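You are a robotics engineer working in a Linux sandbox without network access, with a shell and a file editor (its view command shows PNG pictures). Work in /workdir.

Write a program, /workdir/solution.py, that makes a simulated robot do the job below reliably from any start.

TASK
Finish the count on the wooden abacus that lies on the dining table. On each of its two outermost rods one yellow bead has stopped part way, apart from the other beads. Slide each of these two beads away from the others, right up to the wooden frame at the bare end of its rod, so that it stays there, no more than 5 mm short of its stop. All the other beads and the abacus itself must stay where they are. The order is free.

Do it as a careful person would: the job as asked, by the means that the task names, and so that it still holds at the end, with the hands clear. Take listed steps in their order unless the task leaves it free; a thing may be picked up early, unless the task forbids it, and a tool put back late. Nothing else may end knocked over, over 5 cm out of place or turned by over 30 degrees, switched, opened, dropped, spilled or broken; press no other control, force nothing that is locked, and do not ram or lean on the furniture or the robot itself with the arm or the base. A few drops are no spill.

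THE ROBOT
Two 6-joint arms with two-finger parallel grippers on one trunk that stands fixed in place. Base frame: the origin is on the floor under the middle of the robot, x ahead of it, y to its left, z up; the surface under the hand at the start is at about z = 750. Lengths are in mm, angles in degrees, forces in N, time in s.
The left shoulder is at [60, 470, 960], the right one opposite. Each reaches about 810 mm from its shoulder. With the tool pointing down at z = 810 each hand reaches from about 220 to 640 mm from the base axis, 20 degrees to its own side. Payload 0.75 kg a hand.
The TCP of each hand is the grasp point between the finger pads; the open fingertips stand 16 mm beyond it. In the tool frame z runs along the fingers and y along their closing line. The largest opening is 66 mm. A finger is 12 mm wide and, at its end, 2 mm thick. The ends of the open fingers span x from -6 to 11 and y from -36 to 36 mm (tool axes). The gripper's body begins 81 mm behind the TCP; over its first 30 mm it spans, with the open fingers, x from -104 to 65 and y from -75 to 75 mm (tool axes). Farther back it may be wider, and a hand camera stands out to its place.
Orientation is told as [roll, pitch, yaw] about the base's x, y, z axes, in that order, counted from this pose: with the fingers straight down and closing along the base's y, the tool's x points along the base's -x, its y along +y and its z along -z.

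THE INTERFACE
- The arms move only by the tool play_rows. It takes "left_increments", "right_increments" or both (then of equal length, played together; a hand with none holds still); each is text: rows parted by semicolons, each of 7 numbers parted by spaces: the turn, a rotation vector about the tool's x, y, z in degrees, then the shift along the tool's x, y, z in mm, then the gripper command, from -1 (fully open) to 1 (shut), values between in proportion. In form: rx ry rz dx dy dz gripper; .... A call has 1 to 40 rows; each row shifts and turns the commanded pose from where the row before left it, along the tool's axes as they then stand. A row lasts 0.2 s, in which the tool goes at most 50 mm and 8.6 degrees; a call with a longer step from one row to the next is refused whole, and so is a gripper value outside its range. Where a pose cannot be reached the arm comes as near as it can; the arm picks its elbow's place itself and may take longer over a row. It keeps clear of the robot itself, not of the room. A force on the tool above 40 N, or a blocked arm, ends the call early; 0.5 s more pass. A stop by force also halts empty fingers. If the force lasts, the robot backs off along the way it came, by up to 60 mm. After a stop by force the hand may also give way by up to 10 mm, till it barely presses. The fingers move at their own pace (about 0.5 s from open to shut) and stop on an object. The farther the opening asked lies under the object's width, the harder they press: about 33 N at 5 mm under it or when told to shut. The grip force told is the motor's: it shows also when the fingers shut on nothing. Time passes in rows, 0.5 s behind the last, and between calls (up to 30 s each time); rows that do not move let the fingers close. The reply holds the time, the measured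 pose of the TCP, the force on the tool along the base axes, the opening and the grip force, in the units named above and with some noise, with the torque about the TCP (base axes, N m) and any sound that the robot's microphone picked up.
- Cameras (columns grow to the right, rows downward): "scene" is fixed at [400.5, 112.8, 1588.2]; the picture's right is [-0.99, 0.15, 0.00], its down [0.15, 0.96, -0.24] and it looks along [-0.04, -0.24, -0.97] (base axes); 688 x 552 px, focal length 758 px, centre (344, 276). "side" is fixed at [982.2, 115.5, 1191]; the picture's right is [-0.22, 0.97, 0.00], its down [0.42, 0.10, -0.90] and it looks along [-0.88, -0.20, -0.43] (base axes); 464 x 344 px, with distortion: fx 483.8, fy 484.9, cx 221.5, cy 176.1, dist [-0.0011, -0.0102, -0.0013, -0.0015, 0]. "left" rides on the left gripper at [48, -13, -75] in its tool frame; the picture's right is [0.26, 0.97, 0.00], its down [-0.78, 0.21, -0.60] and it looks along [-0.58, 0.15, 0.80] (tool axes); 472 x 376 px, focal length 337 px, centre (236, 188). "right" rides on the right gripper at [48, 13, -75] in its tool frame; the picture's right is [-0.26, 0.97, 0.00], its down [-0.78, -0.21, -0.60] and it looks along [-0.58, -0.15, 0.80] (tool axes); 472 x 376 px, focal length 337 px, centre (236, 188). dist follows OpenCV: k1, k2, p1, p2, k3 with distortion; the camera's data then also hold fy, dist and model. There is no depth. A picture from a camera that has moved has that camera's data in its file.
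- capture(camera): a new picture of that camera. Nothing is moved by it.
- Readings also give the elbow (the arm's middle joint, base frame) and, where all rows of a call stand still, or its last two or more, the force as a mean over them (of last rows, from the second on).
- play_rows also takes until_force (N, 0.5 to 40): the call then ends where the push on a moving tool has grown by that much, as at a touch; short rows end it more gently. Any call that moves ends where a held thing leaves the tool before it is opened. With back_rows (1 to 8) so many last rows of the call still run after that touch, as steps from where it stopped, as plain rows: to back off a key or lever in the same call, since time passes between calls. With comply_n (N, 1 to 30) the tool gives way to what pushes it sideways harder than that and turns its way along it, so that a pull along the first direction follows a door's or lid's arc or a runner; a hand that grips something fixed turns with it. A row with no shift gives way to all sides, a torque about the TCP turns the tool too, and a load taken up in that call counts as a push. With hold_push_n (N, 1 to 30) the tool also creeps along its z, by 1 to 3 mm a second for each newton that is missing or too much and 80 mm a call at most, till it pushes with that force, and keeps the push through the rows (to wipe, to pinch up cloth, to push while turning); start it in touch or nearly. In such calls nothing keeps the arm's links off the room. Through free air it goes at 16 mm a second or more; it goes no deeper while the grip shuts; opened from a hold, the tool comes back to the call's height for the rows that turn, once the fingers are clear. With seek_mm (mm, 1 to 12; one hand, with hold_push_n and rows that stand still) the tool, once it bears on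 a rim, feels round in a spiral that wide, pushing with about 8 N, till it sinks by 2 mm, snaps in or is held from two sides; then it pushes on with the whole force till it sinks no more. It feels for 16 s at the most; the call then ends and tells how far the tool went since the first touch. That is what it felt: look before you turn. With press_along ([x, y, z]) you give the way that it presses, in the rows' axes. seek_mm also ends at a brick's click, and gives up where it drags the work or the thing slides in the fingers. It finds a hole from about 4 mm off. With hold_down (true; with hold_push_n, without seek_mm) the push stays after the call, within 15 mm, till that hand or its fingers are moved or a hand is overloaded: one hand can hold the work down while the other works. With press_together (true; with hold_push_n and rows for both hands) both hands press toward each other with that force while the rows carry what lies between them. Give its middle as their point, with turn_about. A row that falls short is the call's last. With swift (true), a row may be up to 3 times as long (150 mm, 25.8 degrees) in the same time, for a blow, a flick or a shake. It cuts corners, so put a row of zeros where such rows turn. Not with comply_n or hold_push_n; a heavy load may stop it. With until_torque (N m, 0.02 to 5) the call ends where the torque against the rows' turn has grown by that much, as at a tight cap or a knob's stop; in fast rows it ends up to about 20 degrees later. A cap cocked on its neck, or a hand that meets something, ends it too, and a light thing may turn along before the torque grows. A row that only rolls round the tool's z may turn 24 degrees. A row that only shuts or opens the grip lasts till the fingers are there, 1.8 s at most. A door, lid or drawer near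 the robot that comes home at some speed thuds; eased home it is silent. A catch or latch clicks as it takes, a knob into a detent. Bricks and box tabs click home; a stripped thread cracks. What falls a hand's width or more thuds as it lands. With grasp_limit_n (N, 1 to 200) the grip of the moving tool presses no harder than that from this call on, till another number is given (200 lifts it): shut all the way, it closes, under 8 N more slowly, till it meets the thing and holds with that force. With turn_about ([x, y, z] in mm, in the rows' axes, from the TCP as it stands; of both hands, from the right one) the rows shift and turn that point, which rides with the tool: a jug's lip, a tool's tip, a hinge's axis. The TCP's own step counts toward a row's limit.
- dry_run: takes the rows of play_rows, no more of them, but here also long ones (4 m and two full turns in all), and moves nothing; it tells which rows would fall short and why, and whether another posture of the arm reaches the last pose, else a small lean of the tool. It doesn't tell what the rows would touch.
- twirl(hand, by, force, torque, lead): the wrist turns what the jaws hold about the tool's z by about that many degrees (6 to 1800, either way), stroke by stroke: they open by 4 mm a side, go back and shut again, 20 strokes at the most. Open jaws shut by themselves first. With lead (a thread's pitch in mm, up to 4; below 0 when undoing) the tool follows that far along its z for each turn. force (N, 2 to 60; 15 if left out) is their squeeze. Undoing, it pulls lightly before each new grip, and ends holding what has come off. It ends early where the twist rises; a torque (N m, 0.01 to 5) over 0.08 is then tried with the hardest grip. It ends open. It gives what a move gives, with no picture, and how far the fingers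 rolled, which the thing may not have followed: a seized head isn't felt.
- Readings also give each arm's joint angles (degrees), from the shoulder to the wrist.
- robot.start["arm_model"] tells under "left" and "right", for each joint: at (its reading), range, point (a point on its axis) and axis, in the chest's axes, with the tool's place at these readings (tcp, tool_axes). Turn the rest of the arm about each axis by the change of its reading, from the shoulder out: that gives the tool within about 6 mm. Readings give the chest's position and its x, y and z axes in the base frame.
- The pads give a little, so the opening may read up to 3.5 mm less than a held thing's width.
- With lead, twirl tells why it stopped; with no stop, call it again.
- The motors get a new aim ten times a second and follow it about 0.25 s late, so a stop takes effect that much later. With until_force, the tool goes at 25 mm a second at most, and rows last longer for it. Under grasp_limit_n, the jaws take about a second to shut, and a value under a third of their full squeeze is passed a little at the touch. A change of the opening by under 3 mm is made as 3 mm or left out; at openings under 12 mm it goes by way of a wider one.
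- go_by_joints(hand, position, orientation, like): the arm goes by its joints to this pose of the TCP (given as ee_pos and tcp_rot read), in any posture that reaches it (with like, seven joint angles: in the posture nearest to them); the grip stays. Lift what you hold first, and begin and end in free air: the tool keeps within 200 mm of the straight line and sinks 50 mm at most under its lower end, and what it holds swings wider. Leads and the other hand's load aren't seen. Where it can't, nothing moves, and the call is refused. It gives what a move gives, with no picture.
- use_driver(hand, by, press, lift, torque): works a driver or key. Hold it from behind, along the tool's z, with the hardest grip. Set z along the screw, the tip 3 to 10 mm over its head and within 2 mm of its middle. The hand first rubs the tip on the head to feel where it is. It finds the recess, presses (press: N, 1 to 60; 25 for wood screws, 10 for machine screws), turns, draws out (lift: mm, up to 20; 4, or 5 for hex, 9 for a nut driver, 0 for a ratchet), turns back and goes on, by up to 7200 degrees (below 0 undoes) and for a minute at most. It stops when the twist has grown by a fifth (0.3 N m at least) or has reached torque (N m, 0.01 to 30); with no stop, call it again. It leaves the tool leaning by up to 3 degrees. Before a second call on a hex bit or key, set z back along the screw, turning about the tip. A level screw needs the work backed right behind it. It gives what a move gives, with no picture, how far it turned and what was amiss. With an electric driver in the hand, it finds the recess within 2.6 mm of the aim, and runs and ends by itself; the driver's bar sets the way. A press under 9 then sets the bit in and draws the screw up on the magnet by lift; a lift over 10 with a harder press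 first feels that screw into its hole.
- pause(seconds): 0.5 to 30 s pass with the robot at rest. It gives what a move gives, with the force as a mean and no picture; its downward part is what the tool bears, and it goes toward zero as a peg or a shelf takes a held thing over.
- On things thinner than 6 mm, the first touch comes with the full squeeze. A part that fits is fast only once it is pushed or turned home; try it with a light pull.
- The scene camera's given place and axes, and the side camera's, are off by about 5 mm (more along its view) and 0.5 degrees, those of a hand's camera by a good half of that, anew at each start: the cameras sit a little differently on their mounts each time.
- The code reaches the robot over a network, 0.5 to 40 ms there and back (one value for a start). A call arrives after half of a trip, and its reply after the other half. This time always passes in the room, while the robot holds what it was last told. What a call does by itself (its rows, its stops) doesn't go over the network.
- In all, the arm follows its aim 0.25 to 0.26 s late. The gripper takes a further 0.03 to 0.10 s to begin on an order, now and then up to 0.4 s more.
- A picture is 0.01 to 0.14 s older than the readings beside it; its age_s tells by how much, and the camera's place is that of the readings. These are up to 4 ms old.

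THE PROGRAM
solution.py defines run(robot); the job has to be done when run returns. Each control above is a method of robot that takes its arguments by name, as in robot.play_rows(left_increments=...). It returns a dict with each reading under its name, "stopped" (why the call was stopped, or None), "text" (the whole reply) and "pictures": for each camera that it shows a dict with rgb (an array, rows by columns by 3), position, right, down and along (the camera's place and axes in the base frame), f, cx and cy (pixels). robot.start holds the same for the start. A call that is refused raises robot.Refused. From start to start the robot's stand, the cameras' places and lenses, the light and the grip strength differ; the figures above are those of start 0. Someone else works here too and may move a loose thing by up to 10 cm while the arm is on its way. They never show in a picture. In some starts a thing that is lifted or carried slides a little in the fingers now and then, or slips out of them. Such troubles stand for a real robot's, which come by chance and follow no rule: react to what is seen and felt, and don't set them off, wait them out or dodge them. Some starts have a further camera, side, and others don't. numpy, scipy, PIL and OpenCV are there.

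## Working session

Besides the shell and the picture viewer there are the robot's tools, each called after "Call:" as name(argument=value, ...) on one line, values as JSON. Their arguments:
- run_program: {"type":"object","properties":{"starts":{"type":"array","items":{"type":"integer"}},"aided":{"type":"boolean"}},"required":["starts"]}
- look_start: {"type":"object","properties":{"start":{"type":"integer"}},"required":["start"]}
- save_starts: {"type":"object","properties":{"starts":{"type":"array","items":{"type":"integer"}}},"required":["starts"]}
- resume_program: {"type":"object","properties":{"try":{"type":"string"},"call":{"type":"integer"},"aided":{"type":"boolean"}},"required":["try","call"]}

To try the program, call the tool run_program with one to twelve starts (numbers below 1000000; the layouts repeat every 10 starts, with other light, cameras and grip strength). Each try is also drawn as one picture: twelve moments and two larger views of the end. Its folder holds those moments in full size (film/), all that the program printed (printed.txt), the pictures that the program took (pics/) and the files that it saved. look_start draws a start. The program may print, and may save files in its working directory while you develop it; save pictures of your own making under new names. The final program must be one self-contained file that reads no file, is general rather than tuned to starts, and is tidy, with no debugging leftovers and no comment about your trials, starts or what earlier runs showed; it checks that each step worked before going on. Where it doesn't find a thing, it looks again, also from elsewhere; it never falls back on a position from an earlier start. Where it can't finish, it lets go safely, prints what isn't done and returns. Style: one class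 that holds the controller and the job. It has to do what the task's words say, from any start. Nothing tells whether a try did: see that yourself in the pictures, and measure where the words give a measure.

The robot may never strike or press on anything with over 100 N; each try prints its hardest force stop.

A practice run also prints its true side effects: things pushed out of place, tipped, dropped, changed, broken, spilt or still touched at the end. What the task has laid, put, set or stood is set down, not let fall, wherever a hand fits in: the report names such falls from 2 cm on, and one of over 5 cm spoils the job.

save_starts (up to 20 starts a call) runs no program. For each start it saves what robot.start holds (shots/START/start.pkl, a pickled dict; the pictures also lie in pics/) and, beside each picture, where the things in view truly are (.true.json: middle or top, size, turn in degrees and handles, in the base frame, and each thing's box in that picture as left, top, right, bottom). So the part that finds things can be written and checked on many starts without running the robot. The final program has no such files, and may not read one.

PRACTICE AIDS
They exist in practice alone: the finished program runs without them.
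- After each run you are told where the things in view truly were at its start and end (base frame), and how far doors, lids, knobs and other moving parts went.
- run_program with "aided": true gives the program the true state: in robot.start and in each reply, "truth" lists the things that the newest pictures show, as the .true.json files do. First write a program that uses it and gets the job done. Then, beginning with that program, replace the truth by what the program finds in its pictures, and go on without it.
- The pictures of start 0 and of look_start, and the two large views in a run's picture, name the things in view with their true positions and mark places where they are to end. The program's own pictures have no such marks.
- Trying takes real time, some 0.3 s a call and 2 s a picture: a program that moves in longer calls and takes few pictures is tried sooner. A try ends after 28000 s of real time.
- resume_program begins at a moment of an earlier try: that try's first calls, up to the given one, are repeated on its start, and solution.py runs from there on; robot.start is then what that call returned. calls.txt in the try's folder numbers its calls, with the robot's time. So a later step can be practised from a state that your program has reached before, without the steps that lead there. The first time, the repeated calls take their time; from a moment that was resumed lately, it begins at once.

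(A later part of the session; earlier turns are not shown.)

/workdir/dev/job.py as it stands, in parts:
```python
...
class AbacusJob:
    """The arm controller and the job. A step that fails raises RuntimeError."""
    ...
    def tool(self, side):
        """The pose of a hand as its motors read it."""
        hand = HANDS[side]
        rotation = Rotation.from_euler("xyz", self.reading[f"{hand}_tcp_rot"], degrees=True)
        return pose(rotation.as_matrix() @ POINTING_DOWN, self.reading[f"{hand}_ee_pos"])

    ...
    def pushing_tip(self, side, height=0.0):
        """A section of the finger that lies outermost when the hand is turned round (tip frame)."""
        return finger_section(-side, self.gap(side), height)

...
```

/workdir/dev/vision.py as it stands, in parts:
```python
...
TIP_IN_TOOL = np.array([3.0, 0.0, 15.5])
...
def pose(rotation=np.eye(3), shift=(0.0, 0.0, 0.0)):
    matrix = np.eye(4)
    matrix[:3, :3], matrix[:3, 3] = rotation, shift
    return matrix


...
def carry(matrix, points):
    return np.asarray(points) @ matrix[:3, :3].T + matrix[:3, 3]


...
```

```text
truly, parts that move: bead 1 of the ones slides from 0 (shut) to 60 (open) mm: 35 at the start, 35 to 59.9 on the way, 59.9 at the end; bead 1 of the ten thousands slides from 0 (shut) to 60 (open) mm: 35 at the start, 35 to 59.9 on the way, 59.9 at the end; bead 6 of the ten thousands slides from 0 (shut) to 60 (open) mm: 0 at the start, 0 to 0 on the way, 0 at the end; bead 5 of the ten thousands slides from 0 (shut) to 60 (open) mm: 0 at the start, 0 to 0 on the way, 0 at the end; bead 7 of the ten thousands slides from 0 (shut) to 60 (open) mm: 0 at the start, 0 to 0 on the way, 0 at the end; bead 4 of the ten thousands slides from 0 (shut) to 60 (open) mm: 0 at the start, 0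 to 0 on the way, 0 at the end; bead 8 of the ten thousands slides from 0 (shut) to 60 (open) mm: 0 at the start, 0 to 0 on the way, 0 at the end; bead 3 of the ten thousands slides from 0 (shut) to 60 (open) mm: 0 at the start, 0 to 0 on the way, 0 at the end
The right bead is at the frame, 0.6 mm from its stop.
The left bead is at the frame, 0.5 mm from its stop.

start 106: the program ran to its end; ended at 69 s after 73 calls; force stops 0; side effects: none; picture: runs/008_start106/film.png
truly, at the start (base frame, mm): bead 1 of the ones middle [487.0, 10.0, 769.0], slid to 35.0 (shut 0.0, open 60.0); bead 1 of the ten thousands middle [487.0, -110.0, 769.0], slid to 35.0 (shut 0.0, open 60.0); bead 10 of the ones middle [348.0, 10.0, 769.0], slid to 0.0 (shut 0.0, open 60.0); bead 9 of the ones middle [360.0, 10.0, 769.0], slid to 0.0 (shut 0.0, open 60.0); bead 8 of the ones middle [371.0, 10.0, 769.0], slid to 0.0 (shut 0.0, open 60.0); bead 7 of the ones middle [383.0, 10.0, 769.0], slid to 0.0 (shut 0.0, open 60.0); bead 6 of the ones middle [394.0, 10.0, 769.0], slid to 0.0 (shut 0.0, open 60.0); bead 5 of the ones middle [406.0, 10.0, 769.0], slid to 0.0 (shut 0.0, open 60.0); bead 4 of the ones middle [417.0, 10.0, 769.0], slid to 0.0 (shut 0.0, open 60.0); bead 10 of the tens middle [348.0, -20.0, 769.0], slid to 0.0 (shut 0.0, open 60.0); bead 9 of the tens middle [360.0, -20.0, 769.0], slid to 0.0 (shut 0.0, open 60.0); bead 8 of the tens middle [371.0, -20.0, 769.0], slid to 0.0 (shut 0.0, open 60.0); bead 7 of the tens middle [383.0, -20.0, 769.0], slid to 0.0 (shut 0.0, open 60.0); bead 3 of the ones middle [429.0, 10.0, 769.0], slid to 0.0 (shut 0.0, open 60.0); bead 6 of the tens middle [394.0, -20.0, 769.0], slid to 0.0 (shut 0.0, open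 60.0); bead 5 of the tens middle [406.0, -20.0, 769.0], slid to 0.0 (shut 0.0, open 60.0)
truly, at the end (base frame, mm): bead 1 of the ones middle [511.0, 10.0, 769.0], slid to 59.7 (shut 0.0, open 60.0); bead 1 of the ten thousands middle [512.0, -110.0, 769.0], slid to 60.0 (shut 0.0, open 60.0); bead 6 of the ten thousands middle [394.0, -110.0, 769.0], slid to 0.0 (shut 0.0, open 60.0); bead 7 of the ten thousands middle [383.0, -110.0, 769.0], slid to 0.0 (shut 0.0, open 60.0); bead 5 of the ten thousands middle [406.0, -110.0, 769.0], slid to 0.0 (shut 0.0, open 60.0); bead 8 of the ten thousands middle [371.0, -110.0, 769.0], slid to 0.0 (shut 0.0, open 60.0); bead 4 of the ten thousands middle [417.0, -110.0, 769.0], slid to 0.0 (shut 0.0, open 60.0); bead 9 of the ten thousands middle [360.0, -110.0, 769.0], slid to 0.0 (shut 0.0, open 60.0); bead 3 of the ten thousands middle [429.0, -110.0, 769.0], slid to 0.0 (shut 0.0, open 60.0); bead 10 of the ten thousands middle [348.0, -110.0, 769.0], slid to 0.0 (shut 0.0, open 60.0); bead 2 of the ten thousands middle [440.0, -110.0, 769.0], slid to 0.0 (shut 0.0, open 60.0); bead 6 of the thousands middle [394.0, -80.0, 769.0], slid to 0.0 (shut 0.0, open 60.0); bead 7 of the thousands middle [383.0, -80.0, 769.0], slid to 0.0 (shut 0.0, open 60.0); bead 5 of the thousands middle [406.0, -80.0, 769.0], slid to 0.0 (shut 0.0, open 60.0); bead 8 of the thousands middle [371.0, -80.0, 769.0], slid to 0.0 (shut 0.0, open 60.0); bead 4 of the thousands middle [417.0, -80.0, 769.0], slid to 0.0 (shut 0.0, open 60.0)
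truly, parts that move: bead 1 of the ones slides from 0 (shut) to 60 (open) mm: 35 at the start, 35 to 59.7 on the way, 59.7 at the end; bead 1 of the ten thousands slides from 0 (shut) to 60 (open) mm: 35 at the start, 35 to 60 on the way, 60 at the end; bead 10 of the ones slides from 0 (shut) to 60 (open) mm: 0 at the start, 0 to 0 on the way, 0 at the end; bead 9 of the ones slides from 0 (shut) to 60 (open) mm: 0 at the start, 0 to 0 on the way, 0 at the end; bead 8 of the ones slides from 0 (shut) to 60 (open) mm: 0 at the start, 0 to 0 on the way, 0 at the end; bead 7 of the ones slides from 0 (shut) to 60 (open) mm: 0 at the start, 0 to 0 on the way, 0 at the end; bead 6 of the ones slides from 0 (shut) to 60 (open) mm: 0 at the start, 0 to 0 on the way, 0 at the end; bead 5 of the ones slides from 0 (shut) to 60 (open) mm: 0 at the start, 0 to 0 on the way, 0 at the end
The right bead is at the frame, 0.0 mm from its stop.
The left bead is at the frame, 0.4 mm from its stop.

start 107: the program ran to its end; ended at 67 s after 71 calls; force stops 0; side effects: none; picture: runs/008_start107/film.png
truly, at the start (base frame, mm): bead 1 of the ones middle [437.0, 60.0, 769.0], slid to 35.0 (shut 0.0, open 60.0); bead 1 of the ten thousands middle [437.0, -60.0, 769.0], slid to 35.0 (shut 0.0, open 60.0); bead 7 of the ten thousands middle [333.0, -60.0, 769.0], slid to 0.0 (shut 0.0, open 60.0); bead 8 of the ten thousands middle [321.0, -60.0, 769.0], slid to 0.0 (shut 0.0, open 60.0); bead 6 of the ten thousands middle [344.0, -60.0, 769.0], slid to 0.0 (shut 0.0, open 60.0); bead 9 of the ten thousands middle [310.0, -60.0, 769.0], slid to 0.0 (shut 0.0, open 60.0); bead 5 of the ten thousands middle [356.0, -60.0, 769.0], slid to 0.0 (shut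 0.0, open 60.0); bead 2 of the ones middle [390.0, 60.0, 769.0], slid to 0.0 (shut 0.0, open 60.0); bead 10 of the ten thousands middle [298.0, -60.0, 769.0], slid to 0.0 (shut 0.0, open 60.0); bead 3 of the ones middle [379.0, 60.0, 769.0], slid to 0.0 (shut 0.0, open 60.0); bead 4 of the ten thousands middle [367.0, -60.0, 769.0], slid to 0.0 (shut 0.0, open 60.0); bead 4 of the ones middle [367.0, 60.0, 769.0], slid to 0.0 (shut 0.0, open 60.0); bead 3 of the ten thousands middle [379.0, -60.0, 769.0], slid to 0.0 (shut 0.0, open 60.0); bead 5 of the ones middle [356.0, 60.0, 769.0], slid to 0.0 (shut 0.0, open 60.0); bead 2 of the ten thousands middle [390.0, -60.0, 769.0], slid to 0.0 (shut 0.0, open 60.0); bead 7 of the thousands middle [333.0, -30.0, 769.0], slid to 0.0 (shut 0.0, open 60.0)
truly, at the end (base frame, mm): bead 1 of the ones middle [462.0, 60.0, 769.0], slid to 60.0 (shut 0.0, open 60.0); bead 1 of the ten thousands middle [462.0, -60.0, 769.0], slid to 59.7 (shut 0.0, open 60.0); sour cherry middle [584.0, -289.0, 763.0], turned 130.0 degrees; sour cherry middle [584.0, -263.0, 763.0], turned -140.0 degrees; sour cherry middle [584.0, -237.0, 763.0], turned 41.0 degrees; sour cherry middle [584.0, -211.0, 763.0], turned 176.0 degrees; bead 2 of the ones middle [390.0, 60.0, 769.0], slid to 0.0 (shut 0.0, open 60.0); bead 3 of the ones middle [379.0, 60.0, 769.0], slid to 0.0 (shut 0.0, open 60.0); bead 4 of the ones middle [367.0, 60.0, 769.0], slid to 0.0 (shut 0.0, open 60.0); bead 2 of the ten thousands middle [390.0, -60.0, 769.0], slid to 0.0 (shut 0.0, open 60.0); bead 3 of the ten thousands middle [379.0, -60.0, 769.0], slid to 0.0 (shut 0.0, open 60.0); bead 5 of the ones middle [356.0, 60.0, 769.0], slid to 0.0 (shut 0.0, open 60.0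); bead 4 of the ten thousands middle [367.0, -60.0, 769.0], slid to 0.0 (shut 0.0, open 60.0); bead 5 of the ten thousands middle [356.0, -60.0, 769.0], slid to 0.0 (shut 0.0, open 60.0); bead 6 of the ones middle [344.0, 60.0, 769.0], slid to 0.0 (shut 0.0, open 60.0); bead 6 of the ten thousands middle [344.0, -60.0, 769.0], slid to 0.0 (shut 0.0, open 60.0)
truly, parts that move: bead 1 of the ones slides from 0 (shut) to 60 (open) mm: 35 at the start, 35 to 60 on the way, 60 at the end; bead 1 of the ten thousands slides from 0 (shut) to 60 (open) mm: 35 at the start, 35 to 59.7 on the way, 59.7 at the end; bead 7 of the ten thousands slides from 0 (shut) to 60 (open) mm: 0 at the start, 0 to 0 on the way, 0 at the end; bead 8 of the ten thousands slides from 0 (shut) to 60 (open) mm: 0 at the start, 0 to 0 on the way, 0 at the end; bead 6 of the ten thousands slides from 0 (shut) to 60 (open) mm: 0 at the start, 0 to 0 on the way, 0 at the end; bead 9 of the ten thousands slides from 0 (shut) to 60 (open) mm: 0 at the start, 0 to 0 on the way, 0 at the end; bead 5 of the ten thousands slides from 0 (shut) to 60 (open) mm: 0 at the start, 0 to 0 on the way, 0 at the end; bead 2 of the ones slides from 0 (shut) to 60 (open) mm: 0 at the start, 0 to 0 on the way, 0 at the end
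The right bead is at the frame, 0.8 mm from its stop.
The left bead is at the frame, 0.0 mm from its stop.

start 108: the program ran to its end; ended at 66 s after 67 calls; force stops 0; side effects: none; picture: runs/008_start108/film.png
truly, at the start (base frame, mm): bead 1 of the ones middle [487.0, 60.0, 769.0], slid to 35.0 (shut 0.0, open 60.0); bead 1 of the ten thousands middle [487.0, -60.0, 769.0], slid to 35.0 (shut 0.0, open 60.0); bead 10 of the ones middle [348.0, 60.0, 769.0], slid to 0.0 (shut 0.0, open 60.0); bead 9 of the ones middle [360.0, 60.0, 769.0], slid to 0.0 (shut 0.0, open 60.0); bead 8 of the ones middle [371.0, 60.0, 769.0], slid to 0.0 (shut 0.0, open 60.0); bead 7 of the ones middle [383.0, 60.0, 769.0], slid to 0.0 (shut 0.0, open 60.0); bead 6 of the ones middle [394.0, 60.0, 769.0], slid to 0.0 (shut 0.0, open 60.0); bead 10 of the tens middle [348.0, 30.0, 769.0], slid to 0.0 (shut 0.0, open 60.0); bead 5 of the ones middle [406.0, 60.0, 769.0], slid to 0.0 (shut 0.0, open 60.0); bead 9 of the tens middle [360.0, 30.0, 769.0], slid to 0.0 (shut 0.0, open 60.0); bead 8 of the tens middle [371.0, 30.0, 769.0], slid to 0.0 (shut 0.0, open 60.0); bead 4 of the ones middle [417.0, 60.0, 769.0], slid to 0.0 (shut 0.0, open 60.0); bead 7 of the tens middle [383.0, 30.0, 769.0], slid to 0.0 (shut 0.0, open 60.0); bead 6 of the tens middle [394.0, 30.0, 769.0], slid to 0.0 (shut 0.0, open 60.0); bead 3 of the ones middle [429.0, 60.0, 769.0], slid to 0.0 (shut 0.0, open 60.0); bead 5 of the tens middle [406.0, 30.0, 769.0], slid to 0.0 (shut 0.0, open 60.0)
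truly, at the end (base frame, mm): bead 1 of the ones middle [511.0, 60.0, 769.0], slid to 59.3 (shut 0.0, open 60.0); bead 1 of the ten thousands middle [511.0, -60.0, 769.0], slid to 59.5 (shut 0.0, open 60.0); bead 6 of the ones middle [394.0, 60.0, 769.0], slid to 0.0 (shut 0.0, open 60.0); bead 7 of the ones middle [383.0, 60.0, 769.0], slid to 0.0 (shut 0.0, open 60.0); bead 5 of the ones middle [406.0, 60.0, 769.0], slid to 0.0 (shut 0.0, open 60.0); bead 8 of the ones middle [371.0, 60.0, 769.0], slid to 0.0 (shut 0.0, open 60.0); bead 4 of the ones middle [417.0, 60.0, 769.0], slid to 0.0 (shut 0.0, open 60.0); bead 9 of the ones middle [360.0, 60.0, 769.0], slid to 0.0 (shut 0.0, open 60.0); bead 3 of the ones middle [429.0, 60.0, 769.0], slid to 0.0 (shut 0.0, open 60.0); bead 10 of the ones middle [348.0, 60.0, 769.0], slid to 0.0 (shut 0.0, open 60.0); bead 2 of the ones middle [440.0, 60.0, 769.0], slid to 0.0 (shut 0.0, open 60.0); bead 6 of the ten thousands middle [394.0, -60.0, 769.0], slid to 0.0 (shut 0.0, open 60.0); bead 5 of the ten thousands middle [406.0, -60.0, 769.0], slid to 0.0 (shut 0.0, open 60.0); bead 7 of the ten thousands middle [383.0, -60.0, 769.0], slid to 0.0 (shut 0.0, open 60.0); bead 4 of the ten thousands middle [417.0, -60.0, 769.0], slid to 0.0 (shut 0.0, open 60.0); bead 8 of the ten thousands middle [371.0, -60.0, 769.0], slid to 0.0 (shut 0.0, open 60.0)
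truly, parts that move: bead 1 of the ones slides from 0 (shut) to 60 (open) mm: 35 at the start, 35 to 59.3 on the way, 59.3 at the end; bead 1 of the ten thousands slides from 0 (shut) to 60 (open) mm: 35 at the start, 35 to 59.5 on the way, 59.5 at the end; bead 10 of the ones slides from 0 (shut) to 60 (open) mm: 0 at the start, 0 to 0 on the way, 0 at the end; bead 9 of the ones slides from 0 (shut) to 60 (open) mm: 0 at the start, 0 to 0 on the way, 0 at the end; bead 8 of the ones slides from 0 (shut) to 60 (open) mm: 0 at the start, 0 to 0 on the way, 0 at the end; bead 7 of the ones slides from 0 (shut) to 60 (open) mm: 0 at the start, 0 to 0 on the way, 0 at the end; bead 6 of the ones slides from 0 (shut) to 60 (open) mm: 0 at the start, 0 to 0 on the way, 0 at the end; bead 10 of the tens slides from 0 (shut) to 60 (open) mm: 0 at the start, 0 to 0 on the way, 0 at the end
The right bead is at the frame, 0.9 mm from its stop.
The left bead is at the frame, 0.4 mm from its stop.

start 109: the program ran to its end; ended at 67 s after 71 calls; force stops 0; side effects: none; picture: runs/008_start109/film.png
truly, at the start (base frame, mm): bead 1 of the ones middle [487.0, 10.0, 769.0], slid to 35.0 (shut 0.0, open 60.0); bead 1 of the ten thousands middle [487.0, -110.0, 769.0], slid to 35.0 (shut 0.0, open 60.0); bead 10 of the ten thousands middle [348.0, -110.0, 769.0], slid to 0.0 (shut 0.0, open 60.0); bead 9 of the ten thousands middle [360.0, -110.0, 769.0], slid to 0.0 (shut 0.0, open 60.0); bead 8 of the ten thousands middle [371.0, -110.0, 769.0], slid to 0.0 (shut 0.0, open 60.0); bead 7 of the ten thousands middle [383.0, -110.0, 769.0], slid to 0.0 (shut 0.0, open 60.0); bead 6 of the ten thousands middle [394.0, -110.0, 769.0], slid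 to 0.0 (shut 0.0, open 60.0); bead 5 of the ten thousands middle [406.0, -110.0, 769.0], slid to 0.0 (shut 0.0, open 60.0); bead 4 of the ten thousands middle [417.0, -110.0, 769.0], slid to 0.0 (shut 0.0, open 60.0); bead 3 of the ten thousands middle [429.0, -110.0, 769.0], slid to 0.0 (shut 0.0, open 60.0); bead 2 of the ten thousands middle [440.0, -110.0, 769.0], slid to 0.0 (shut 0.0, open 60.0); bead 10 of the thousands middle [348.0, -80.0, 769.0], slid to 0.0 (shut 0.0, open 60.0); bead 9 of the thousands middle [360.0, -80.0, 769.0], slid to 0.0 (shut 0.0, open 60.0); bead 8 of the thousands middle [371.0, -80.0, 769.0], slid to 0.0 (shut 0.0, open 60.0); bead 7 of the thousands middle [383.0, -80.0, 769.0], slid to 0.0 (shut 0.0, open 60.0); bead 6 of the thousands middle [394.0, -80.0, 769.0], slid to 0.0 (shut 0.0, open 60.0)
truly, at the end (base frame, mm): bead 1 of the ones middle [512.0, 10.0, 769.0], slid to 60.0 (shut 0.0, open 60.0); bead 1 of the ten thousands middle [511.0, -110.0, 769.0], slid to 59.2 (shut 0.0, open 60.0); bead 7 of the ten thousands middle [383.0, -110.0, 769.0], slid to 0.0 (shut 0.0, open 60.0); bead 6 of the ten thousands middle [394.0, -110.0, 769.0], slid to 0.0 (shut 0.0, open 60.0); bead 8 of the ten thousands middle [371.0, -110.0, 769.0], slid to 0.0 (shut 0.0, open 60.0); bead 5 of the ten thousands middle [406.0, -110.0, 769.0], slid to 0.0 (shut 0.0, open 60.0); bead 9 of the ten thousands middle [360.0, -110.0, 769.0], slid to 0.0 (shut 0.0, open 60.0); bead 4 of the ten thousands middle [417.0, -110.0, 769.0], slid to 0.0 (shut 0.0, open 60.0); bead 10 of the ten thousands middle [348.0, -110.0, 769.0], slid to 0.0 (shut 0.0, open 60.0); bead 3 of the ten thousands middle [429.0, -110.0, 769.0], slid to 0.0 (shut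 0.0, open 60.0); bead 2 of the ten thousands middle [440.0, -110.0, 769.0], slid to 0.0 (shut 0.0, open 60.0); bead 7 of the thousands middle [383.0, -80.0, 769.0], slid to 0.0 (shut 0.0, open 60.0); bead 6 of the thousands middle [394.0, -80.0, 769.0], slid to 0.0 (shut 0.0, open 60.0); bead 8 of the thousands middle [371.0, -80.0, 769.0], slid to 0.0 (shut 0.0, open 60.0); bead 5 of the thousands middle [406.0, -80.0, 769.0], slid to 0.0 (shut 0.0, open 60.0); bead 9 of the thousands middle [360.0, -80.0, 769.0], slid to 0.0 (shut 0.0, open 60.0)
truly, parts that move: bead 1 of the ones slides from 0 (shut) to 60 (open) mm: 35 at the start, 35 to 60 on the way, 60 at the end; bead 1 of the ten thousands slides from 0 (shut) to 60 (open) mm: 35 at the start, 35 to 59.2 on the way, 59.2 at the end; bead 10 of the ten thousands slides from 0 (shut) to 60 (open) mm: 0 at the start, 0 to 0 on the way, 0 at the end; bead 9 of the ten thousands slides from 0 (shut) to 60 (open) mm: 0 at the start, 0 to 0 on the way, 0 at the end; bead 8 of the ten thousands slides from 0 (shut) to 60 (open) mm: 0 at the start, 0 to 0 on the way, 0 at the end; bead 7 of the ten thousands slides from 0 (shut) to 60 (open) mm: 0 at the start, 0 to 0 on the way, 0 at the end; bead 6 of the ten thousands slides from 0 (shut) to 60 (open) mm: 0 at the start, 0 to 0 on the way, 0 at the end; bead 5 of the ten thousands slides from 0 (shut) to 60 (open) mm: 0 at the start, 0 to 0 on the way, 0 at the end
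The right bead is at the frame, 1.2 mm from its stop.
The left bead is at the frame, 0.5 mm from its stop.

start 110: the program ran to its end; ended at 69 s after 73 calls; force stops 0; side effects: none; picture: runs/008_start110/film.png
truly, at the start (base frame, mm): bead 1 of the ones middle [487.0, 10.0, 769.0], slid to 35.0 (shut 0.0, open 60.0); bead 1 of the ten thousands middle [487.0, -110.0, 769.0], slid to 35.0 (shut 0.0, open 60.0); bead 7 of the ten thousands middle [383.0, -110.0, 769.0], slid to 0.0 (shut 0.0, open 60.0); bead 8 of the ten thousands middle [371.0, -110.0, 769.0], slid to 0.0 (shut 0.0, open 60.0); bead 6 of the ten thousands middle [394.0, -110.0, 769.0], slid to 0.0 (shut 0.0, open 60.0); bead 9 of the ten thousands middle [360.0, -110.0, 769.0], slid to 0.0 (shut 0.0, open 60.0); bead 5 of the ten thousands middle [406.0, -110.0, 769.0], slid to 0.0 (shut 0.0, open 60.0); bead 10 of the ten thousands middle [348.0, -110.0, 769.0], slid to 0.0 (shut 0.0, open 60.0); bead 4 of the ten thousands middle [417.0, -110.0, 769.0], slid to 0.0 (shut 0.0, open 60.0); bead 6 of the ones middle [394.0, 10.0, 769.0], slid to 0.0 (shut 0.0, open 60.0); bead 5 of the ones middle [406.0, 10.0, 769.0], slid to 0.0 (shut 0.0, open 60.0); bead 3 of the ten thousands middle [429.0, -110.0, 769.0], slid to 0.0 (shut 0.0, open 60.0); bead 7 of the ones middle [383.0, 10.0, 769.0], slid to 0.0 (shut 0.0, open 60.0); bead 4 of the ones middle [417.0, 10.0, 769.0], slid to 0.0 (shut 0.0, open 60.0); bead 8 of the ones middle [371.0, 10.0, 769.0], slid to 0.0 (shut 0.0, open 60.0); bead 3 of the ones middle [429.0, 10.0, 769.0], slid to 0.0 (shut 0.0, open 60.0)
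truly, at the end (base frame, mm): bead 1 of the ones middle [511.0, 10.0, 769.0], slid to 59.5 (shut 0.0, open 60.0); bead 1 of the ten thousands middle [512.0, -110.0, 769.0], slid to 60.0 (shut 0.0, open 60.0); bead 7 of the ten thousands middle [383.0, -110.0, 769.0], slid to 0.0 (shut 0.0, open 60.0); bead 6 of the ten thousands middle [394.0, -110.0, 769.0], slid to 0.0 (shut 0.0, open 60.0); bead 8 of the ten thousands middle [371.0, -110.0, 769.0], slid to 0.0 (shut 0.0, open 60.0); bead 5 of the ten thousands middle [406.0, -110.0, 769.0], slid to 0.0 (shut 0.0, open 60.0); bead 9 of the ten thousands middle [360.0, -110.0, 769.0], slid to 0.0 (shut 0.0, open 60.0); bead 4 of the ten thousands middle [417.0, -110.0, 769.0], slid to 0.0 (shut 0.0, open 60.0); bead 10 of the ten thousands middle [348.0, -110.0, 769.0], slid to 0.0 (shut 0.0, open 60.0); bead 3 of the ten thousands middle [429.0, -110.0, 769.0], slid to 0.0 (shut 0.0, open 60.0); bead 2 of the ten thousands middle [440.0, -110.0, 769.0], slid to 0.0 (shut 0.0, open 60.0); bead 7 of the thousands middle [383.0, -80.0, 769.0], slid to 0.0 (shut 0.0, open 60.0); bead 6 of the thousands middle [394.0, -80.0, 769.0], slid to 0.0 (shut 0.0, open 60.0); bead 8 of the thousands middle [371.0, -80.0, 769.0], slid to 0.0 (shut 0.0, open 60.0); bead 5 of the thousands middle [406.0, -80.0, 769.0], slid to 0.0 (shut 0.0, open 60.0); bead 9 of the thousands middle [360.0, -80.0, 769.0], slid to 0.0 (shut 0.0, open 60.0)
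truly, parts that move: bead 1 of the ones slides from 0 (shut) to 60 (open) mm: 35 at the start, 35 to 59.5 on the way, 59.5 at the end; bead 1 of the ten thousands slides from 0 (shut) to 60 (open) mm: 35 at the start, 35 to 60 on the way, 60 at the end; bead 7 of the ten thousands slides from 0 (shut) to 60 (open) mm: 0 at the start, 0 to 0 on the way, 0 at the end; bead 8 of the ten thousands slides from 0 (shut) to 60 (open) mm: 0 at the start, 0 to 0 on the way, 0 at the end; bead 6 of the ten thousands slides from 0 (shut) to 60 (open) mm: 0 at the start, 0 to 0 on the way, 0 at the end; bead 9 of the ten thousands slides from 0 (shut) to 60 (open) mm: 0 at the start, 0 to 0 on the way, 0 at the end; bead 5 of the ten thousands slides from 0 (shut) to 60 (open) mm: 0 at the start, 0 to 0 on the way, 0 at the end; bead 10 of the ten thousands slides from 0 (shut) to 60 (open) mm: 0 at the start, 0 to 0 on the way, 0 at the end
The right bead is at the frame, 0.0 mm from its stop.
The left bead is at the frame, 0.0 mm from its stop.

start 111: the program ran to its end; ended at 70 s after 71 calls; force stops 0; side effects: none; picture: runs/008_start111/film.png
truly, at the start (base frame, mm): bead 1 of the ones middle [437.0, 60.0, 769.0], slid to 35.0 (shut 0.0, open 60.0); bead 1 of the ten thousands middle [437.0, -60.0, 769.0], slid to 35.0 (shut 0.0, open 60.0); bead 2 of the ones middle [390.0, 60.0, 769.0], slid to 0.0 (shut 0.0, open 60.0); bead 3 of the ones middle [379.0, 60.0, 769.0], slid to 0.0 (shut 0.0, open 60.0); bead 4 of the ones middle [367.0, 60.0, 769.0], slid to 0.0 (shut 0.0, open 60.0); bead 5 of the ones middle [356.0, 60.0, 769.0], slid to 0.0 (shut 0.0, open 60.0); bead 6 of the ones middle [344.0, 60.0, 769.0], slid to 0.0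 (shut 0.0, open 60.0); bead 7 of the ones middle [333.0, 60.0, 769.0], slid to 0.0 (shut 0.0, open 60.0); bead 1 of the tens middle [402.0, 30.0, 769.0], slid to 0.0 (shut 0.0, open 60.0); bead 2 of the tens middle [390.0, 30.0, 769.0], slid to 0.0 (shut 0.0, open 60.0); bead 3 of the tens middle [379.0, 30.0, 769.0], slid to 0.0 (shut 0.0, open 60.0); bead 4 of the tens middle [367.0, 30.0, 769.0], slid to 0.0 (shut 0.0, open 60.0); bead 8 of the ones middle [321.0, 60.0, 769.0], slid to 0.0 (shut 0.0, open 60.0); bead 5 of the tens middle [356.0, 30.0, 769.0], slid to 0.0 (shut 0.0, open 60.0); bead 9 of the ones middle [310.0, 60.0, 769.0], slid to 0.0 (shut 0.0, open 60.0); bead 6 of the tens middle [344.0, 30.0, 769.0], slid to 0.0 (shut 0.0, open 60.0)
truly, at the end (base frame, mm): bead 1 of the ones middle [462.0, 60.0, 769.0], slid to 60.0 (shut 0.0, open 60.0); bead 1 of the ten thousands middle [462.0, -60.0, 769.0], slid to 60.0 (shut 0.0, open 60.0); sour cherry middle [584.0, -289.0, 763.0], turned 130.0 degrees; sour cherry middle [584.0, -263.0, 763.0], turned -140.0 degrees; sour cherry middle [584.0, -237.0, 763.0], turned 41.0 degrees; sour cherry middle [584.0, -211.0, 763.0], turned 176.0 degrees; sour cherry middle [610.0, -289.0, 763.0], turned -70.0 degrees; bead 2 of the ones middle [390.0, 60.0, 769.0], slid to 0.0 (shut 0.0, open 60.0); bead 2 of the ten thousands middle [390.0, -60.0, 769.0], slid to 0.0 (shut 0.0, open 60.0); bead 3 of the ten thousands middle [379.0, -60.0, 769.0], slid to 0.0 (shut 0.0, open 60.0); sour cherry middle [610.0, -264.0, 763.0], turned -174.0 degrees; bead 3 of the ones middle [379.0, 60.0, 769.0], slid to 0.0 (shut 0.0, open 60.0); bead 4 of the ten thousands middle [367.0, -60.0, 769.0], slid to 0.0 (shut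 0.0, open 60.0); bead 4 of the ones middle [367.0, 60.0, 769.0], slid to 0.0 (shut 0.0, open 60.0); bead 5 of the ten thousands middle [356.0, -60.0, 769.0], slid to 0.0 (shut 0.0, open 60.0); bead 5 of the ones middle [356.0, 60.0, 769.0], slid to 0.0 (shut 0.0, open 60.0)
truly, parts that move: bead 1 of the ones slides from 0 (shut) to 60 (open) mm: 35 at the start, 35 to 60 on the way, 60 at the end; bead 1 of the ten thousands slides from 0 (shut) to 60 (open) mm: 35 at the start, 35 to 60 on the way, 60 at the end; bead 2 of the ones slides from 0 (shut) to 60 (open) mm: 0 at the start, 0 to 0 on the way, 0 at the end; bead 3 of the ones slides from 0 (shut) to 60 (open) mm: 0 at the start, 0 to 0 on the way, 0 at the end; bead 4 of the ones slides from 0 (shut) to 60 (open) mm: 0 at the start, 0 to 0 on the way, 0 at the end; bead 5 of the ones slides from 0 (shut) to 60 (open) mm: 0 at the start, 0 to 0 on the way, 0 at the end; bead 6 of the ones slides from 0 (shut) to 60 (open) mm: 0 at the start, 0 to 0 on the way, 0 at the end; bead 7 of the ones slides from 0 (shut) to 60 (open) mm: 0 at the start, 0 to 0 on the way, 0 at the end
The right bead is at the frame, 0.3 mm from its stop.
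The left bead is at the frame, 0.7 mm from its stop.

start 112: the program ran to its end; ended at 68 s after 69 calls; force stops 0; side effects: none; picture: runs/008_start112/film.png
truly, at the start (base frame, mm): bead 1 of the ones middle [487.0, 60.0, 769.0], slid to 35.0 (shut 0.0, open 60.0); bead 1 of the ten thousands middle [487.0, -60.0, 769.0], slid to 35.0 (shut 0.0, open 60.0); bead 10 of the ten thousands middle [348.0, -60.0, 769.0], slid to 0.0 (shut 0.0, open 60.0); bead 9 of the ten thousands middle [360.0, -60.0, 769.0], slid to 0.0 (shut 0.0, open 60.0); bead 8 of the ten thousands middle [371.0, -60.0, 769.0], slid to 0.0 (shut 0.0, open 60.0); bead 7 of the ten thousands middle [383.0, -60.0, 769.0], slid to 0.0 (shut 0.0, open 60.0); bead 6 of the ten thousands middle [394.0, -60.0, 769.0], slid to 0.0 (shut 0.0, open 60.0); bead 10 of the thousands middle [348.0, -30.0, 769.0], slid to 0.0 (shut 0.0, open 60.0); bead 5 of the ten thousands middle [406.0, -60.0, 769.0], slid to 0.0 (shut 0.0, open 60.0); bead 9 of the thousands middle [360.0, -30.0, 769.0], slid to 0.0 (shut 0.0, open 60.0); bead 8 of the ones middle [371.0, 60.0, 769.0], slid to 0.0 (shut 0.0, open 60.0); bead 9 of the ones middle [360.0, 60.0, 769.0], slid to 0.0 (shut 0.0, open 60.0); bead 7 of the ones middle [383.0, 60.0, 769.0], slid to 0.0 (shut 0.0, open 60.0); bead 10 of the ones middle [348.0, 60.0, 769.0], slid to 0.0 (shut 0.0, open 60.0); bead 8 of the thousands middle [371.0, -30.0, 769.0], slid to 0.0 (shut 0.0, open 60.0); bead 6 of the ones middle [394.0, 60.0, 769.0], slid to 0.0 (shut 0.0, open 60.0)
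truly, at the end (base frame, mm): bead 1 of the ones middle [511.0, 60.0, 769.0], slid to 59.6 (shut 0.0, open 60.0); bead 1 of the ten thousands middle [512.0, -60.0, 769.0], slid to 60.0 (shut 0.0, open 60.0); bead 6 of the ones middle [394.0, 60.0, 769.0], slid to 0.0 (shut 0.0, open 60.0); bead 7 of the ones middle [383.0, 60.0, 769.0], slid to 0.0 (shut 0.0, open 60.0); bead 5 of the ones middle [406.0, 60.0, 769.0], slid to 0.0 (shut 0.0, open 60.0); bead 8 of the ones middle [371.0, 60.0, 769.0], slid to 0.0 (shut 0.0, open 60.0); bead 4 of the ones middle [417.0, 60.0, 769.0], slid to 0.0 (shut 0.0, open 60.0); bead 9 of the ones middle [360.0, 60.0, 769.0], slid to 0.0 (shut 0.0, open 60.0); bead 3 of the ones middle [429.0, 60.0, 769.0], slid to 0.0 (shut 0.0, open 60.0); bead 10 of the ones middle [348.0, 60.0, 769.0], slid to 0.0 (shut 0.0, open 60.0); bead 6 of the ten thousands middle [394.0, -60.0, 769.0], slid to 0.0 (shut 0.0, open 60.0); bead 7 of the ten thousands middle [383.0, -60.0, 769.0], slid to 0.0 (shut 0.0, open 60.0); bead 2 of the ones middle [440.0, 60.0, 769.0], slid to 0.0 (shut 0.0, open 60.0); bead 5 of the ten thousands middle [406.0, -60.0, 769.0], slid to 0.0 (shut 0.0, open 60.0); bead 8 of the ten thousands middle [371.0, -60.0, 769.0], slid to 0.0 (shut 0.0, open 60.0); bead 4 of the ten thousands middle [417.0, -60.0, 769.0], slid to 0.0 (shut 0.0, open 60.0)
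truly, parts that move: bead 1 of the ones slides from 0 (shut) to 60 (open) mm: 35 at the start, 35 to 59.6 on the way, 59.6 at the end; bead 1 of the ten thousands slides from 0 (shut) to 60 (open) mm: 35 at the start, 35 to 60 on the way, 60 at the end; bead 10 of the ten thousands slides from 0 (shut) to 60 (open) mm: 0 at the start, 0 to 0 on the way, 0 at the end; bead 9 of the ten thousands slides from 0 (shut) to 60 (open) mm: 0 at the start, 0 to 0 on the way, 0 at the end; bead 8 of the ten thousands slides from 0 (shut) to 60 (open) mm: 0 at the start, 0 to 0 on the way, 0 at the end; bead 7 of the ten thousands slides from 0 (shut) to 60 (open) mm: 0 at the start, 0 to 0 on the way, 0 at the end; bead 6 of the ten thousands slides from 0 (shut) to 60 (open) mm: 0 at the start, 0 to 0 on the way, 0 at the end; bead 10 of the thousands slides from 0 (shut) to 60 (open) mm: 0 at the start, 0 to 0 on the way, 0 at the end
The right bead is at the frame, 0.7 mm from its stop.
The left bead is at the frame, 1.0 mm from its stop.
```

```bash
cd /workdir && cat runs/008_start103/log.txt; cat > dev/stats.py <<'EOF'
import sys, glob, re, numpy as np
rows=[]
for d in sorted(sum([glob.glob(p) for p in sys.argv[1:]], [])):
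    try: L=open(d+'/log.txt').read().splitlines()
    except FileNotFoundError: continue
    out={}
    for l in L:
        m=re.search(r'([rl]) ([A ]) t(\d+) x (\S+) dy (\S+) dz (\S+) jump \[(.*)\] slide (\S+) (\d) ov (\S+) q (\S+)', l)
        if not m: continue
        h,A,t,x,dy,dz,j,sl,seen,ov,q=m.groups()
        out.setdefault(h,[]).append((A=='A',float(x),float(dy),float(dz),np.linalg.norm([float(v) for v in j.split()]),float(sl),int(seen),float(ov),float(q)))
    s=d.split('/')[-1]
    for h,v in out.items():
        v=np.array(v,float); low=v[(v[:,3]<8)&(v[:,0]==0)]; na=v[v[:,0]==0]
        if len(low)==0: s+=f' | {h} none'; continue
        s+=f' | {h} dy {low[:,2].min():4.1f}..{low[:,2].max():4.1f} dz {low[:,3].min():4.1f} jump {na[:,4].max():.1f} q {v[:,8].min():.2f} unseen {int((na[na[:,3]<20][:,6]==0).sum())} liftdy {v[-1,2]:.1f} n {len(v)}'
    S=[re.search(r'\[(.*?)\] yaw (\S+)',l).groups() for l in L if l.startswith('SURVEY')]
    p=np.array([[float(a) for a in x[0].split()]+[float(x[1])] for x in S])
    print(s,'| moved',np.round(p[-1]-p[0],2))
EOF
python dev/stats.py 'runs/008_*'
```

```text
SURVEY [432.1 -51.2] yaw 0.13 [34.3 34.7]
tilt 22 r A t10 x -19.4 dy 4.3 dz 133.3 jump [11.4  0.7  3.3] slide 30.0 0 ov -69.9 q 0.97
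tilt 22 r A t12 x -30.3 dy -6.8 dz 94.5 jump [-2.3  0.7 -1. ] slide 30.0 0 ov -80.7 q 0.95
r   t15 x -9.0 dy -0.5 dz 56.0 jump [-0.3  0.8 -0.6] slide 34.3 0 ov -59.4 q 0.94
r   t18 x 9.2 dy -0.6 dz 34.9 jump [-0.8  0.5 -0.4] slide 34.3 0 ov -41.3 q 0.90
r   t20 x 22.5 dy -1.5 dz 21.2 jump [-0.1  0.2  0.3] slide 34.3 0 ov -27.9 q 0.90
r   t21 x 33.0 dy -0.0 dz 10.4 jump [-0.4  0.3 -0. ] slide 35.0 1 ov -18.1 q 0.87
r   t22 x 39.2 dy 0.0 dz 2.6 jump [-0.1  0.  -0. ] slide 35.0 1 ov -11.9 q 0.90
r   t24 x 44.4 dy -1.6 dz 0.7 jump [-0.1  0.   0.1] slide 35.0 1 ov -6.7 q 0.86
r   t25 x 51.4 dy -1.3 dz 0.8 jump [ 0.   0.1 -0.3] slide 35.0 1 ov 0.3 q 0.89
r   t27 x 58.1 dy -0.5 dz 0.6 jump [ 0.   0.  -0.3] slide 42.0 1 ov -0.1 q 0.88
r   t28 x 64.5 dy -1.0 dz 0.2 jump [-0.4 -0.2 -0.2] slide 48.4 1 ov -0.1 q 0.89
r   t30 x 71.9 dy 0.3 dz -0.5 jump [-0.   0.1  0.1] slide 56.8 1 ov -1.1 q 0.90
r   t31 x 74.5 dy -0.7 dz -0.4 jump [-0.1  0.1 -0.1] slide 59.0 1 ov -0.6 q 0.93
r A t34 x 72.0 dy 5.9 dz 73.5 jump [ 1.4 -2.4  0.5] slide 59.1 1 ov -3.2 q 0.98
SURVEY [432.  -51.2] yaw 0.15 [58.2 34.8]
tilt 27 l A t40 x -28.2 dy -0.8 dz 128.1 jump [ 1.6 -4.2  0.9] slide 30.0 0 ov -79.2 q 0.97
tilt 27 l A t42 x -27.4 dy -4.7 dz 93.0 jump [-0.6 -0.2 -0.5] slide 30.0 0 ov -78.4 q 0.89
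l   t45 x -6.9 dy 0.3 dz 57.3 jump [-0.1 -0.2 -0.1] slide 34.8 0 ov -57.9 q 0.92
l   t47 x 12.5 dy -0.6 dz 36.7 jump [-0.3  0.3 -0.1] slide 34.8 0 ov -38.5 q 0.85
l   t49 x 23.9 dy -1.0 dz 21.0 jump [-0.  -0.   0.2] slide 34.8 0 ov -27.0 q 0.87
l   t51 x 33.6 dy -0.2 dz 10.4 jump [-0.  0. -0.] slide 35.0 1 ov -17.6 q 0.85
l   t52 x 39.7 dy -1.5 dz 3.6 jump [ 0.2 -0.1 -0.3] slide 35.0 1 ov -11.4 q 0.86
l   t54 x 43.7 dy -0.8 dz -0.2 jump [-0.1  0.   0.1] slide 35.2 1 ov -7.6 q 0.84
l   t55 x 50.7 dy -1.0 dz 0.4 jump [-0.1  0.1 -0.3] slide 35.0 1 ov -0.5 q 0.86
l   t57 x 58.3 dy -0.3 dz -0.1 jump [0.1 0.2 0.3] slide 42.9 1 ov -0.7 q 0.87
l   t58 x 64.8 dy 1.0 dz -1.0 jump [-0.2  0.1 -0.2] slide 49.7 1 ov -1.0 q 0.87
l   t60 x 72.0 dy -0.8 dz 0.3 jump [ 0.  -0.2  0.1] slide 56.0 1 ov -0.2 q 0.91
l   t61 x 74.6 dy 0.1 dz -0.2 jump [-0.2  0.1 -0.3] slide 59.2 1 ov -0.8 q 0.85
l A t63 x 73.5 dy 5.1 dz 70.9 jump [0.8 0.5 0.3] slide 59.3 1 ov -2.0 q 0.98
SURVEY [431.8 -50.9] yaw 0.25 [58.3 59.2]
008_start103 | r dy -1.6.. 0.3 dz -0.5 jump 1.0 q 0.86 unseen 0 liftdy 5.9 n 14 | l dy -1.5.. 1.0 dz -1.0 jump 0.4 q 0.84 unseen 0 liftdy 5.1 n 14 | moved [-0.3   0.3   0.12]
008_start104 | r dy -2.3.. 1.2 dz -0.7 jump 0.7 q 0.78 unseen 0 liftdy 5.8 n 14 | l dy -2.7.. 0.2 dz -1.1 jump 0.4 q 0.87 unseen 0 liftdy 4.1 n 14 | moved [-0.2   0.2   0.03]
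008_start105 | r dy -2.3.. 0.1 dz -0.9 jump 1.0 q 0.84 unseen 0 liftdy 4.5 n 14 | l dy -1.6.. 1.0 dz -0.6 jump 0.8 q 0.90 unseen 0 liftdy 5.0 n 14 | moved [0.1 0.  0. ]
008_start106 | r dy -1.5.. 0.4 dz -0.7 jump 0.8 q 0.90 unseen 0 liftdy 4.9 n 15 | l dy -1.0.. 0.8 dz -1.6 jump 0.6 q 0.89 unseen 1 liftdy 3.4 n 15 | moved [0.   0.5  0.18]
008_start107 | r dy -1.8.. 0.2 dz -0.7 jump 0.6 q 0.80 unseen 0 liftdy 4.6 n 15 | l dy -2.0.. 0.6 dz -1.0 jump 0.5 q 0.87 unseen 1 liftdy 4.7 n 15 | moved [0.  0.1 0. ]
008_start108 | r dy -2.0.. 0.0 dz -0.9 jump 0.5 q 0.84 unseen 1 liftdy 4.8 n 14 | l dy -1.0.. 0.3 dz -0.7 jump 0.5 q 0.92 unseen 1 liftdy 3.3 n 14 | moved [ 0.    0.1  -0.03]
008_start109 | r dy -2.2..-0.0 dz -0.8 jump 0.6 q 0.86 unseen 0 liftdy 3.5 n 14 | l dy -1.5.. 0.3 dz -0.5 jump 0.6 q 0.85 unseen 0 liftdy 4.9 n 15 | moved [ 0.1   0.   -0.01]
008_start110 | r dy -0.9.. 0.4 dz -0.5 jump 0.8 q 0.83 unseen 0 liftdy 2.8 n 15 | l dy -3.1..-0.0 dz -1.3 jump 1.5 q 0.89 unseen 0 liftdy 3.2 n 15 | moved [ 0.1   0.   -0.01]
008_start111 | r dy -1.2.. 0.4 dz -1.1 jump 0.7 q 0.84 unseen 0 liftdy 2.7 n 15 | l dy -2.4.. 0.4 dz -0.6 jump 1.5 q 0.86 unseen 0 liftdy 3.9 n 15 | moved [ 0.   -0.1  -0.05]
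008_start112 | r dy -1.5.. 0.8 dz -0.8 jump 0.4 q 0.84 unseen 0 liftdy 3.0 n 14 | l dy -1.9.. 0.8 dz -0.7 jump 0.8 q 0.82 unseen 0 liftdy 3.2 n 15 | moved [0. 0. 0.]
```

```bash
cd /workdir && tail -14 runs/008_start103/calls.txt; grep -h " 0 ov" runs/008_*/log.txt | grep -v " A " | awk '{for(i=1;i<=NF;i++) if($i=="dz") print $(i+1)}' | sort -n | head -8
cat > dev/lift_exp.py <<'EOF'

import sys
def run(robot):
    job = AbacusJob(robot); side = 1
    def corner(): return carry(job.tool(side) @ pose(shift=TIP_IN_TOOL), job.pushing_tip(side)[3])
    c0 = corner(); T = job.tool(side)
    R = T[:3, :3]
    for k in range(10):
        step = np.array(BIAS) / 5 * (k < 5) + [0, 0, 6.0]
        s = R.T @ step
        job.reading = robot.play_rows(left_increments="0 0 0 %f %f %f -1;0 0 0 0 0 0 -1" % tuple(s))
        print(k, np.round(corner() - c0, 1))
BIAS = (0, 0, 0)
EOF
cat dev/vision.py dev/job.py dev/lift_exp.py > solution.py
```

```text
56 55.1 s play_rows
57 55.1 s capture
58 56.7 s play_rows
59 56.8 s capture
60 58.4 s play_rows
61 58.4 s capture
62 60.0 s play_rows
63 60.0 s capture
64 61.2 s play_rows
65 61.2 s capture
66 63.4 s play_rows
67 63.5 s capture
68 66.8 s play_rows
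69 66.9 s capture
11.8
12.2
19.3
19.9
20.0
21.0
21.0
21.1
```

Call:
resume_program(try="008_start103", call=65)

```text
start 103: the program ran to its end; ended at 71 s after 10 calls; force stops 0; side effects: none; picture: runs/009_start103/film.png
truly, at the start (base frame, mm): bead 1 of the ones middle [487.0, 10.0, 769.0], slid to 35.0 (shut 0.0, open 60.0); bead 1 of the ten thousands middle [487.0, -110.0, 769.0], slid to 35.0 (shut 0.0, open 60.0); bead 6 of the ten thousands middle [394.0, -110.0, 769.0], slid to 0.0 (shut 0.0, open 60.0); bead 7 of the ten thousands middle [383.0, -110.0, 769.0], slid to 0.0 (shut 0.0, open 60.0); bead 5 of the ten thousands middle [406.0, -110.0, 769.0], slid to 0.0 (shut 0.0, open 60.0); bead 8 of the ten thousands middle [371.0, -110.0, 769.0], slid to 0.0 (shut 0.0, open 60.0); bead 4 of the ten thousands middle [417.0, -110.0, 769.0], slid to 0.0 (shut 0.0, open 60.0); bead 9 of the ten thousands middle [360.0, -110.0, 769.0], slid to 0.0 (shut 0.0, open 60.0); bead 3 of the ten thousands middle [429.0, -110.0, 769.0], slid to 0.0 (shut 0.0, open 60.0); bead 10 of the ten thousands middle [348.0, -110.0, 769.0], slid to 0.0 (shut 0.0, open 60.0); bead 2 of the ten thousands middle [440.0, -110.0, 769.0], slid to 0.0 (shut 0.0, open 60.0); bead 10 of the ones middle [348.0, 10.0, 769.0], slid to 0.0 (shut 0.0, open 60.0); bead 9 of the ones middle [360.0, 10.0, 769.0], slid to 0.0 (shut 0.0, open 60.0); bead 8 of the ones middle [371.0, 10.0, 769.0], slid to 0.0 (shut 0.0, open 60.0); bead 6 of the thousands middle [394.0, -80.0, 769.0], slid to 0.0 (shut 0.0, open 60.0); bead 7 of the ones middle [383.0, 10.0, 769.0], slid to 0.0 (shut 0.0, open 60.0)
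truly, at the end (base frame, mm): bead 1 of the ones middle [511.0, 10.0, 769.0], slid to 59.6 (shut 0.0, open 60.0); bead 1 of the ten thousands middle [511.0, -110.0, 769.0], slid to 59.3 (shut 0.0, open 60.0); bead 1 of the tens middle [452.0, -20.0, 769.0], slid to 0.0 (shut 0.0, open 60.0); bead 1 of the hundreds middle [452.0, -50.0, 769.0], slid to 0.0 (shut 0.0, open 60.0); bead 2 of the tens middle [440.0, -20.0, 769.0], slid to 0.0 (shut 0.0, open 60.0); bead 2 of the hundreds middle [440.0, -50.0, 769.0], slid to 0.0 (shut 0.0, open 60.0); bead 2 of the ones middle [440.0, 10.0, 769.0], slid to 0.0 (shut 0.0, open 60.0); bead 3 of the tens middle [429.0, -20.0, 769.0], slid to 0.0 (shut 0.0, open 60.0); bead 3 of the hundreds middle [429.0, -50.0, 769.0], slid to 0.0 (shut 0.0, open 60.0); abacus middle [430.0, -50.0, 767.0], turned -180.0 degrees; bead 1 of the thousands middle [452.0, -80.0, 769.0], slid to 0.0 (shut 0.0, open 60.0); bead 3 of the ones middle [429.0, 10.0, 769.0], slid to 0.0 (shut 0.0, open 60.0); bead 4 of the tens middle [417.0, -20.0, 769.0], slid to 0.0 (shut 0.0, open 60.0); bead 2 of the thousands middle [440.0, -80.0, 769.0], slid to 0.0 (shut 0.0, open 60.0); bead 4 of the hundreds middle [417.0, -50.0, 769.0], slid to 0.0 (shut 0.0, open 60.0); bead 4 of the ones middle [417.0, 10.0, 769.0], slid to 0.0 (shut 0.0, open 60.0)
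truly, parts that move: bead 1 of the ones slides from 0 (shut) to 60 (open) mm: 35 at the start, 35 to 59.6 on the way, 59.6 at the end; bead 1 of the ten thousands slides from 0 (shut) to 60 (open) mm: 35 at the start, 35 to 59.3 on the way, 59.3 at the end; bead 6 of the ten thousands slides from 0 (shut) to 60 (open) mm: 0 at the start, 0 to 0 on the way, 0 at the end; bead 7 of the ten thousands slides from 0 (shut) to 60 (open) mm: 0 at the start, 0 to 0 on the way, 0 at the end; bead 5 of the ten thousands slides from 0 (shut) to 60 (open) mm: 0 at the start, 0 to 0 on the way, 0 at the end; bead 8 of the ten thousands slides from 0 (shut) to 60 (open) mm: 0 at the start, 0 to 0 on the way, 0 at the end; bead 4 of the ten thousands slides from 0 (shut) to 60 (open) mm: 0 at the start, 0 to 0 on the way, 0 at the end; bead 9 of the ten thousands slides from 0 (shut) to 60 (open) mm: 0 at the start, 0 to 0 on the way, 0 at the end
0 [-0.1  1.4 -0.4]
1 [-1.8  3.2 -1. ]
2 [-2.8  4.5 -1.2]
3 [-2.6  5.1  2.3]
4 [-3.7  6.3  2.6]
5 [-3.7  6.8  8.2]
6 [-2.9  6.2 15.6]
7 [-4.   7.1 19.5]
8 [-2.8  5.9 26.8]
9 [-3.   6.1 33. ]
```

```bash
cd /workdir && grep -B2 -A2 -E "dz 1[12]\.[0-9] .* 0 ov" runs/008_*/log.txt
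```

```text
runs/008_start106/log.txt-l   t49 x 12.2 dy 1.3 dz 35.7 jump [-0.   0.2 -0.1] slide 34.8 0 ov -38.8 q 0.93
runs/008_start106/log.txt-l   t51 x 23.9 dy 0.6 dz 21.6 jump [-0.2  0.1 -0.1] slide 34.8 0 ov -27.1 q 0.92
runs/008_start106/log.txt:l   t52 x 34.1 dy -1.9 dz 11.8 jump [ 0.5 -0.2 -0. ] slide 33.1 0 ov -16.9 q 0.90
runs/008_start106/log.txt-l   t54 x 39.6 dy -0.1 dz 4.6 jump [-0.1  0.2 -0. ] slide 35.0 1 ov -11.6 q 0.90
runs/008_start106/log.txt-l   t55 x 43.6 dy -0.6 dz 0.7 jump [ 0.1  0.  -0.1] slide 35.0 1 ov -7.6 q 0.89
--
runs/008_start108/log.txt-l   t47 x 13.3 dy 1.4 dz 37.1 jump [0.2 0.2 0.3] slide 35.1 0 ov -38.0 q 0.92
runs/008_start108/log.txt-l   t49 x 24.9 dy -0.3 dz 23.3 jump [-0.2 -0.   0.1] slide 35.1 0 ov -26.4 q 0.93
runs/008_start108/log.txt:l   t51 x 34.7 dy -0.2 dz 12.2 jump [0.2 0.1 0.1] slide 32.0 0 ov -16.6 q 0.93
runs/008_start108/log.txt-l   t52 x 39.1 dy -1.0 dz 4.2 jump [-0.   0.1 -0.1] slide 35.0 1 ov -12.1 q 0.92
runs/008_start108/log.txt-l   t53 x 43.3 dy -0.6 dz -0.4 jump [ 0.  -0.1 -0.1] slide 35.0 1 ov -7.9 q 0.93
```

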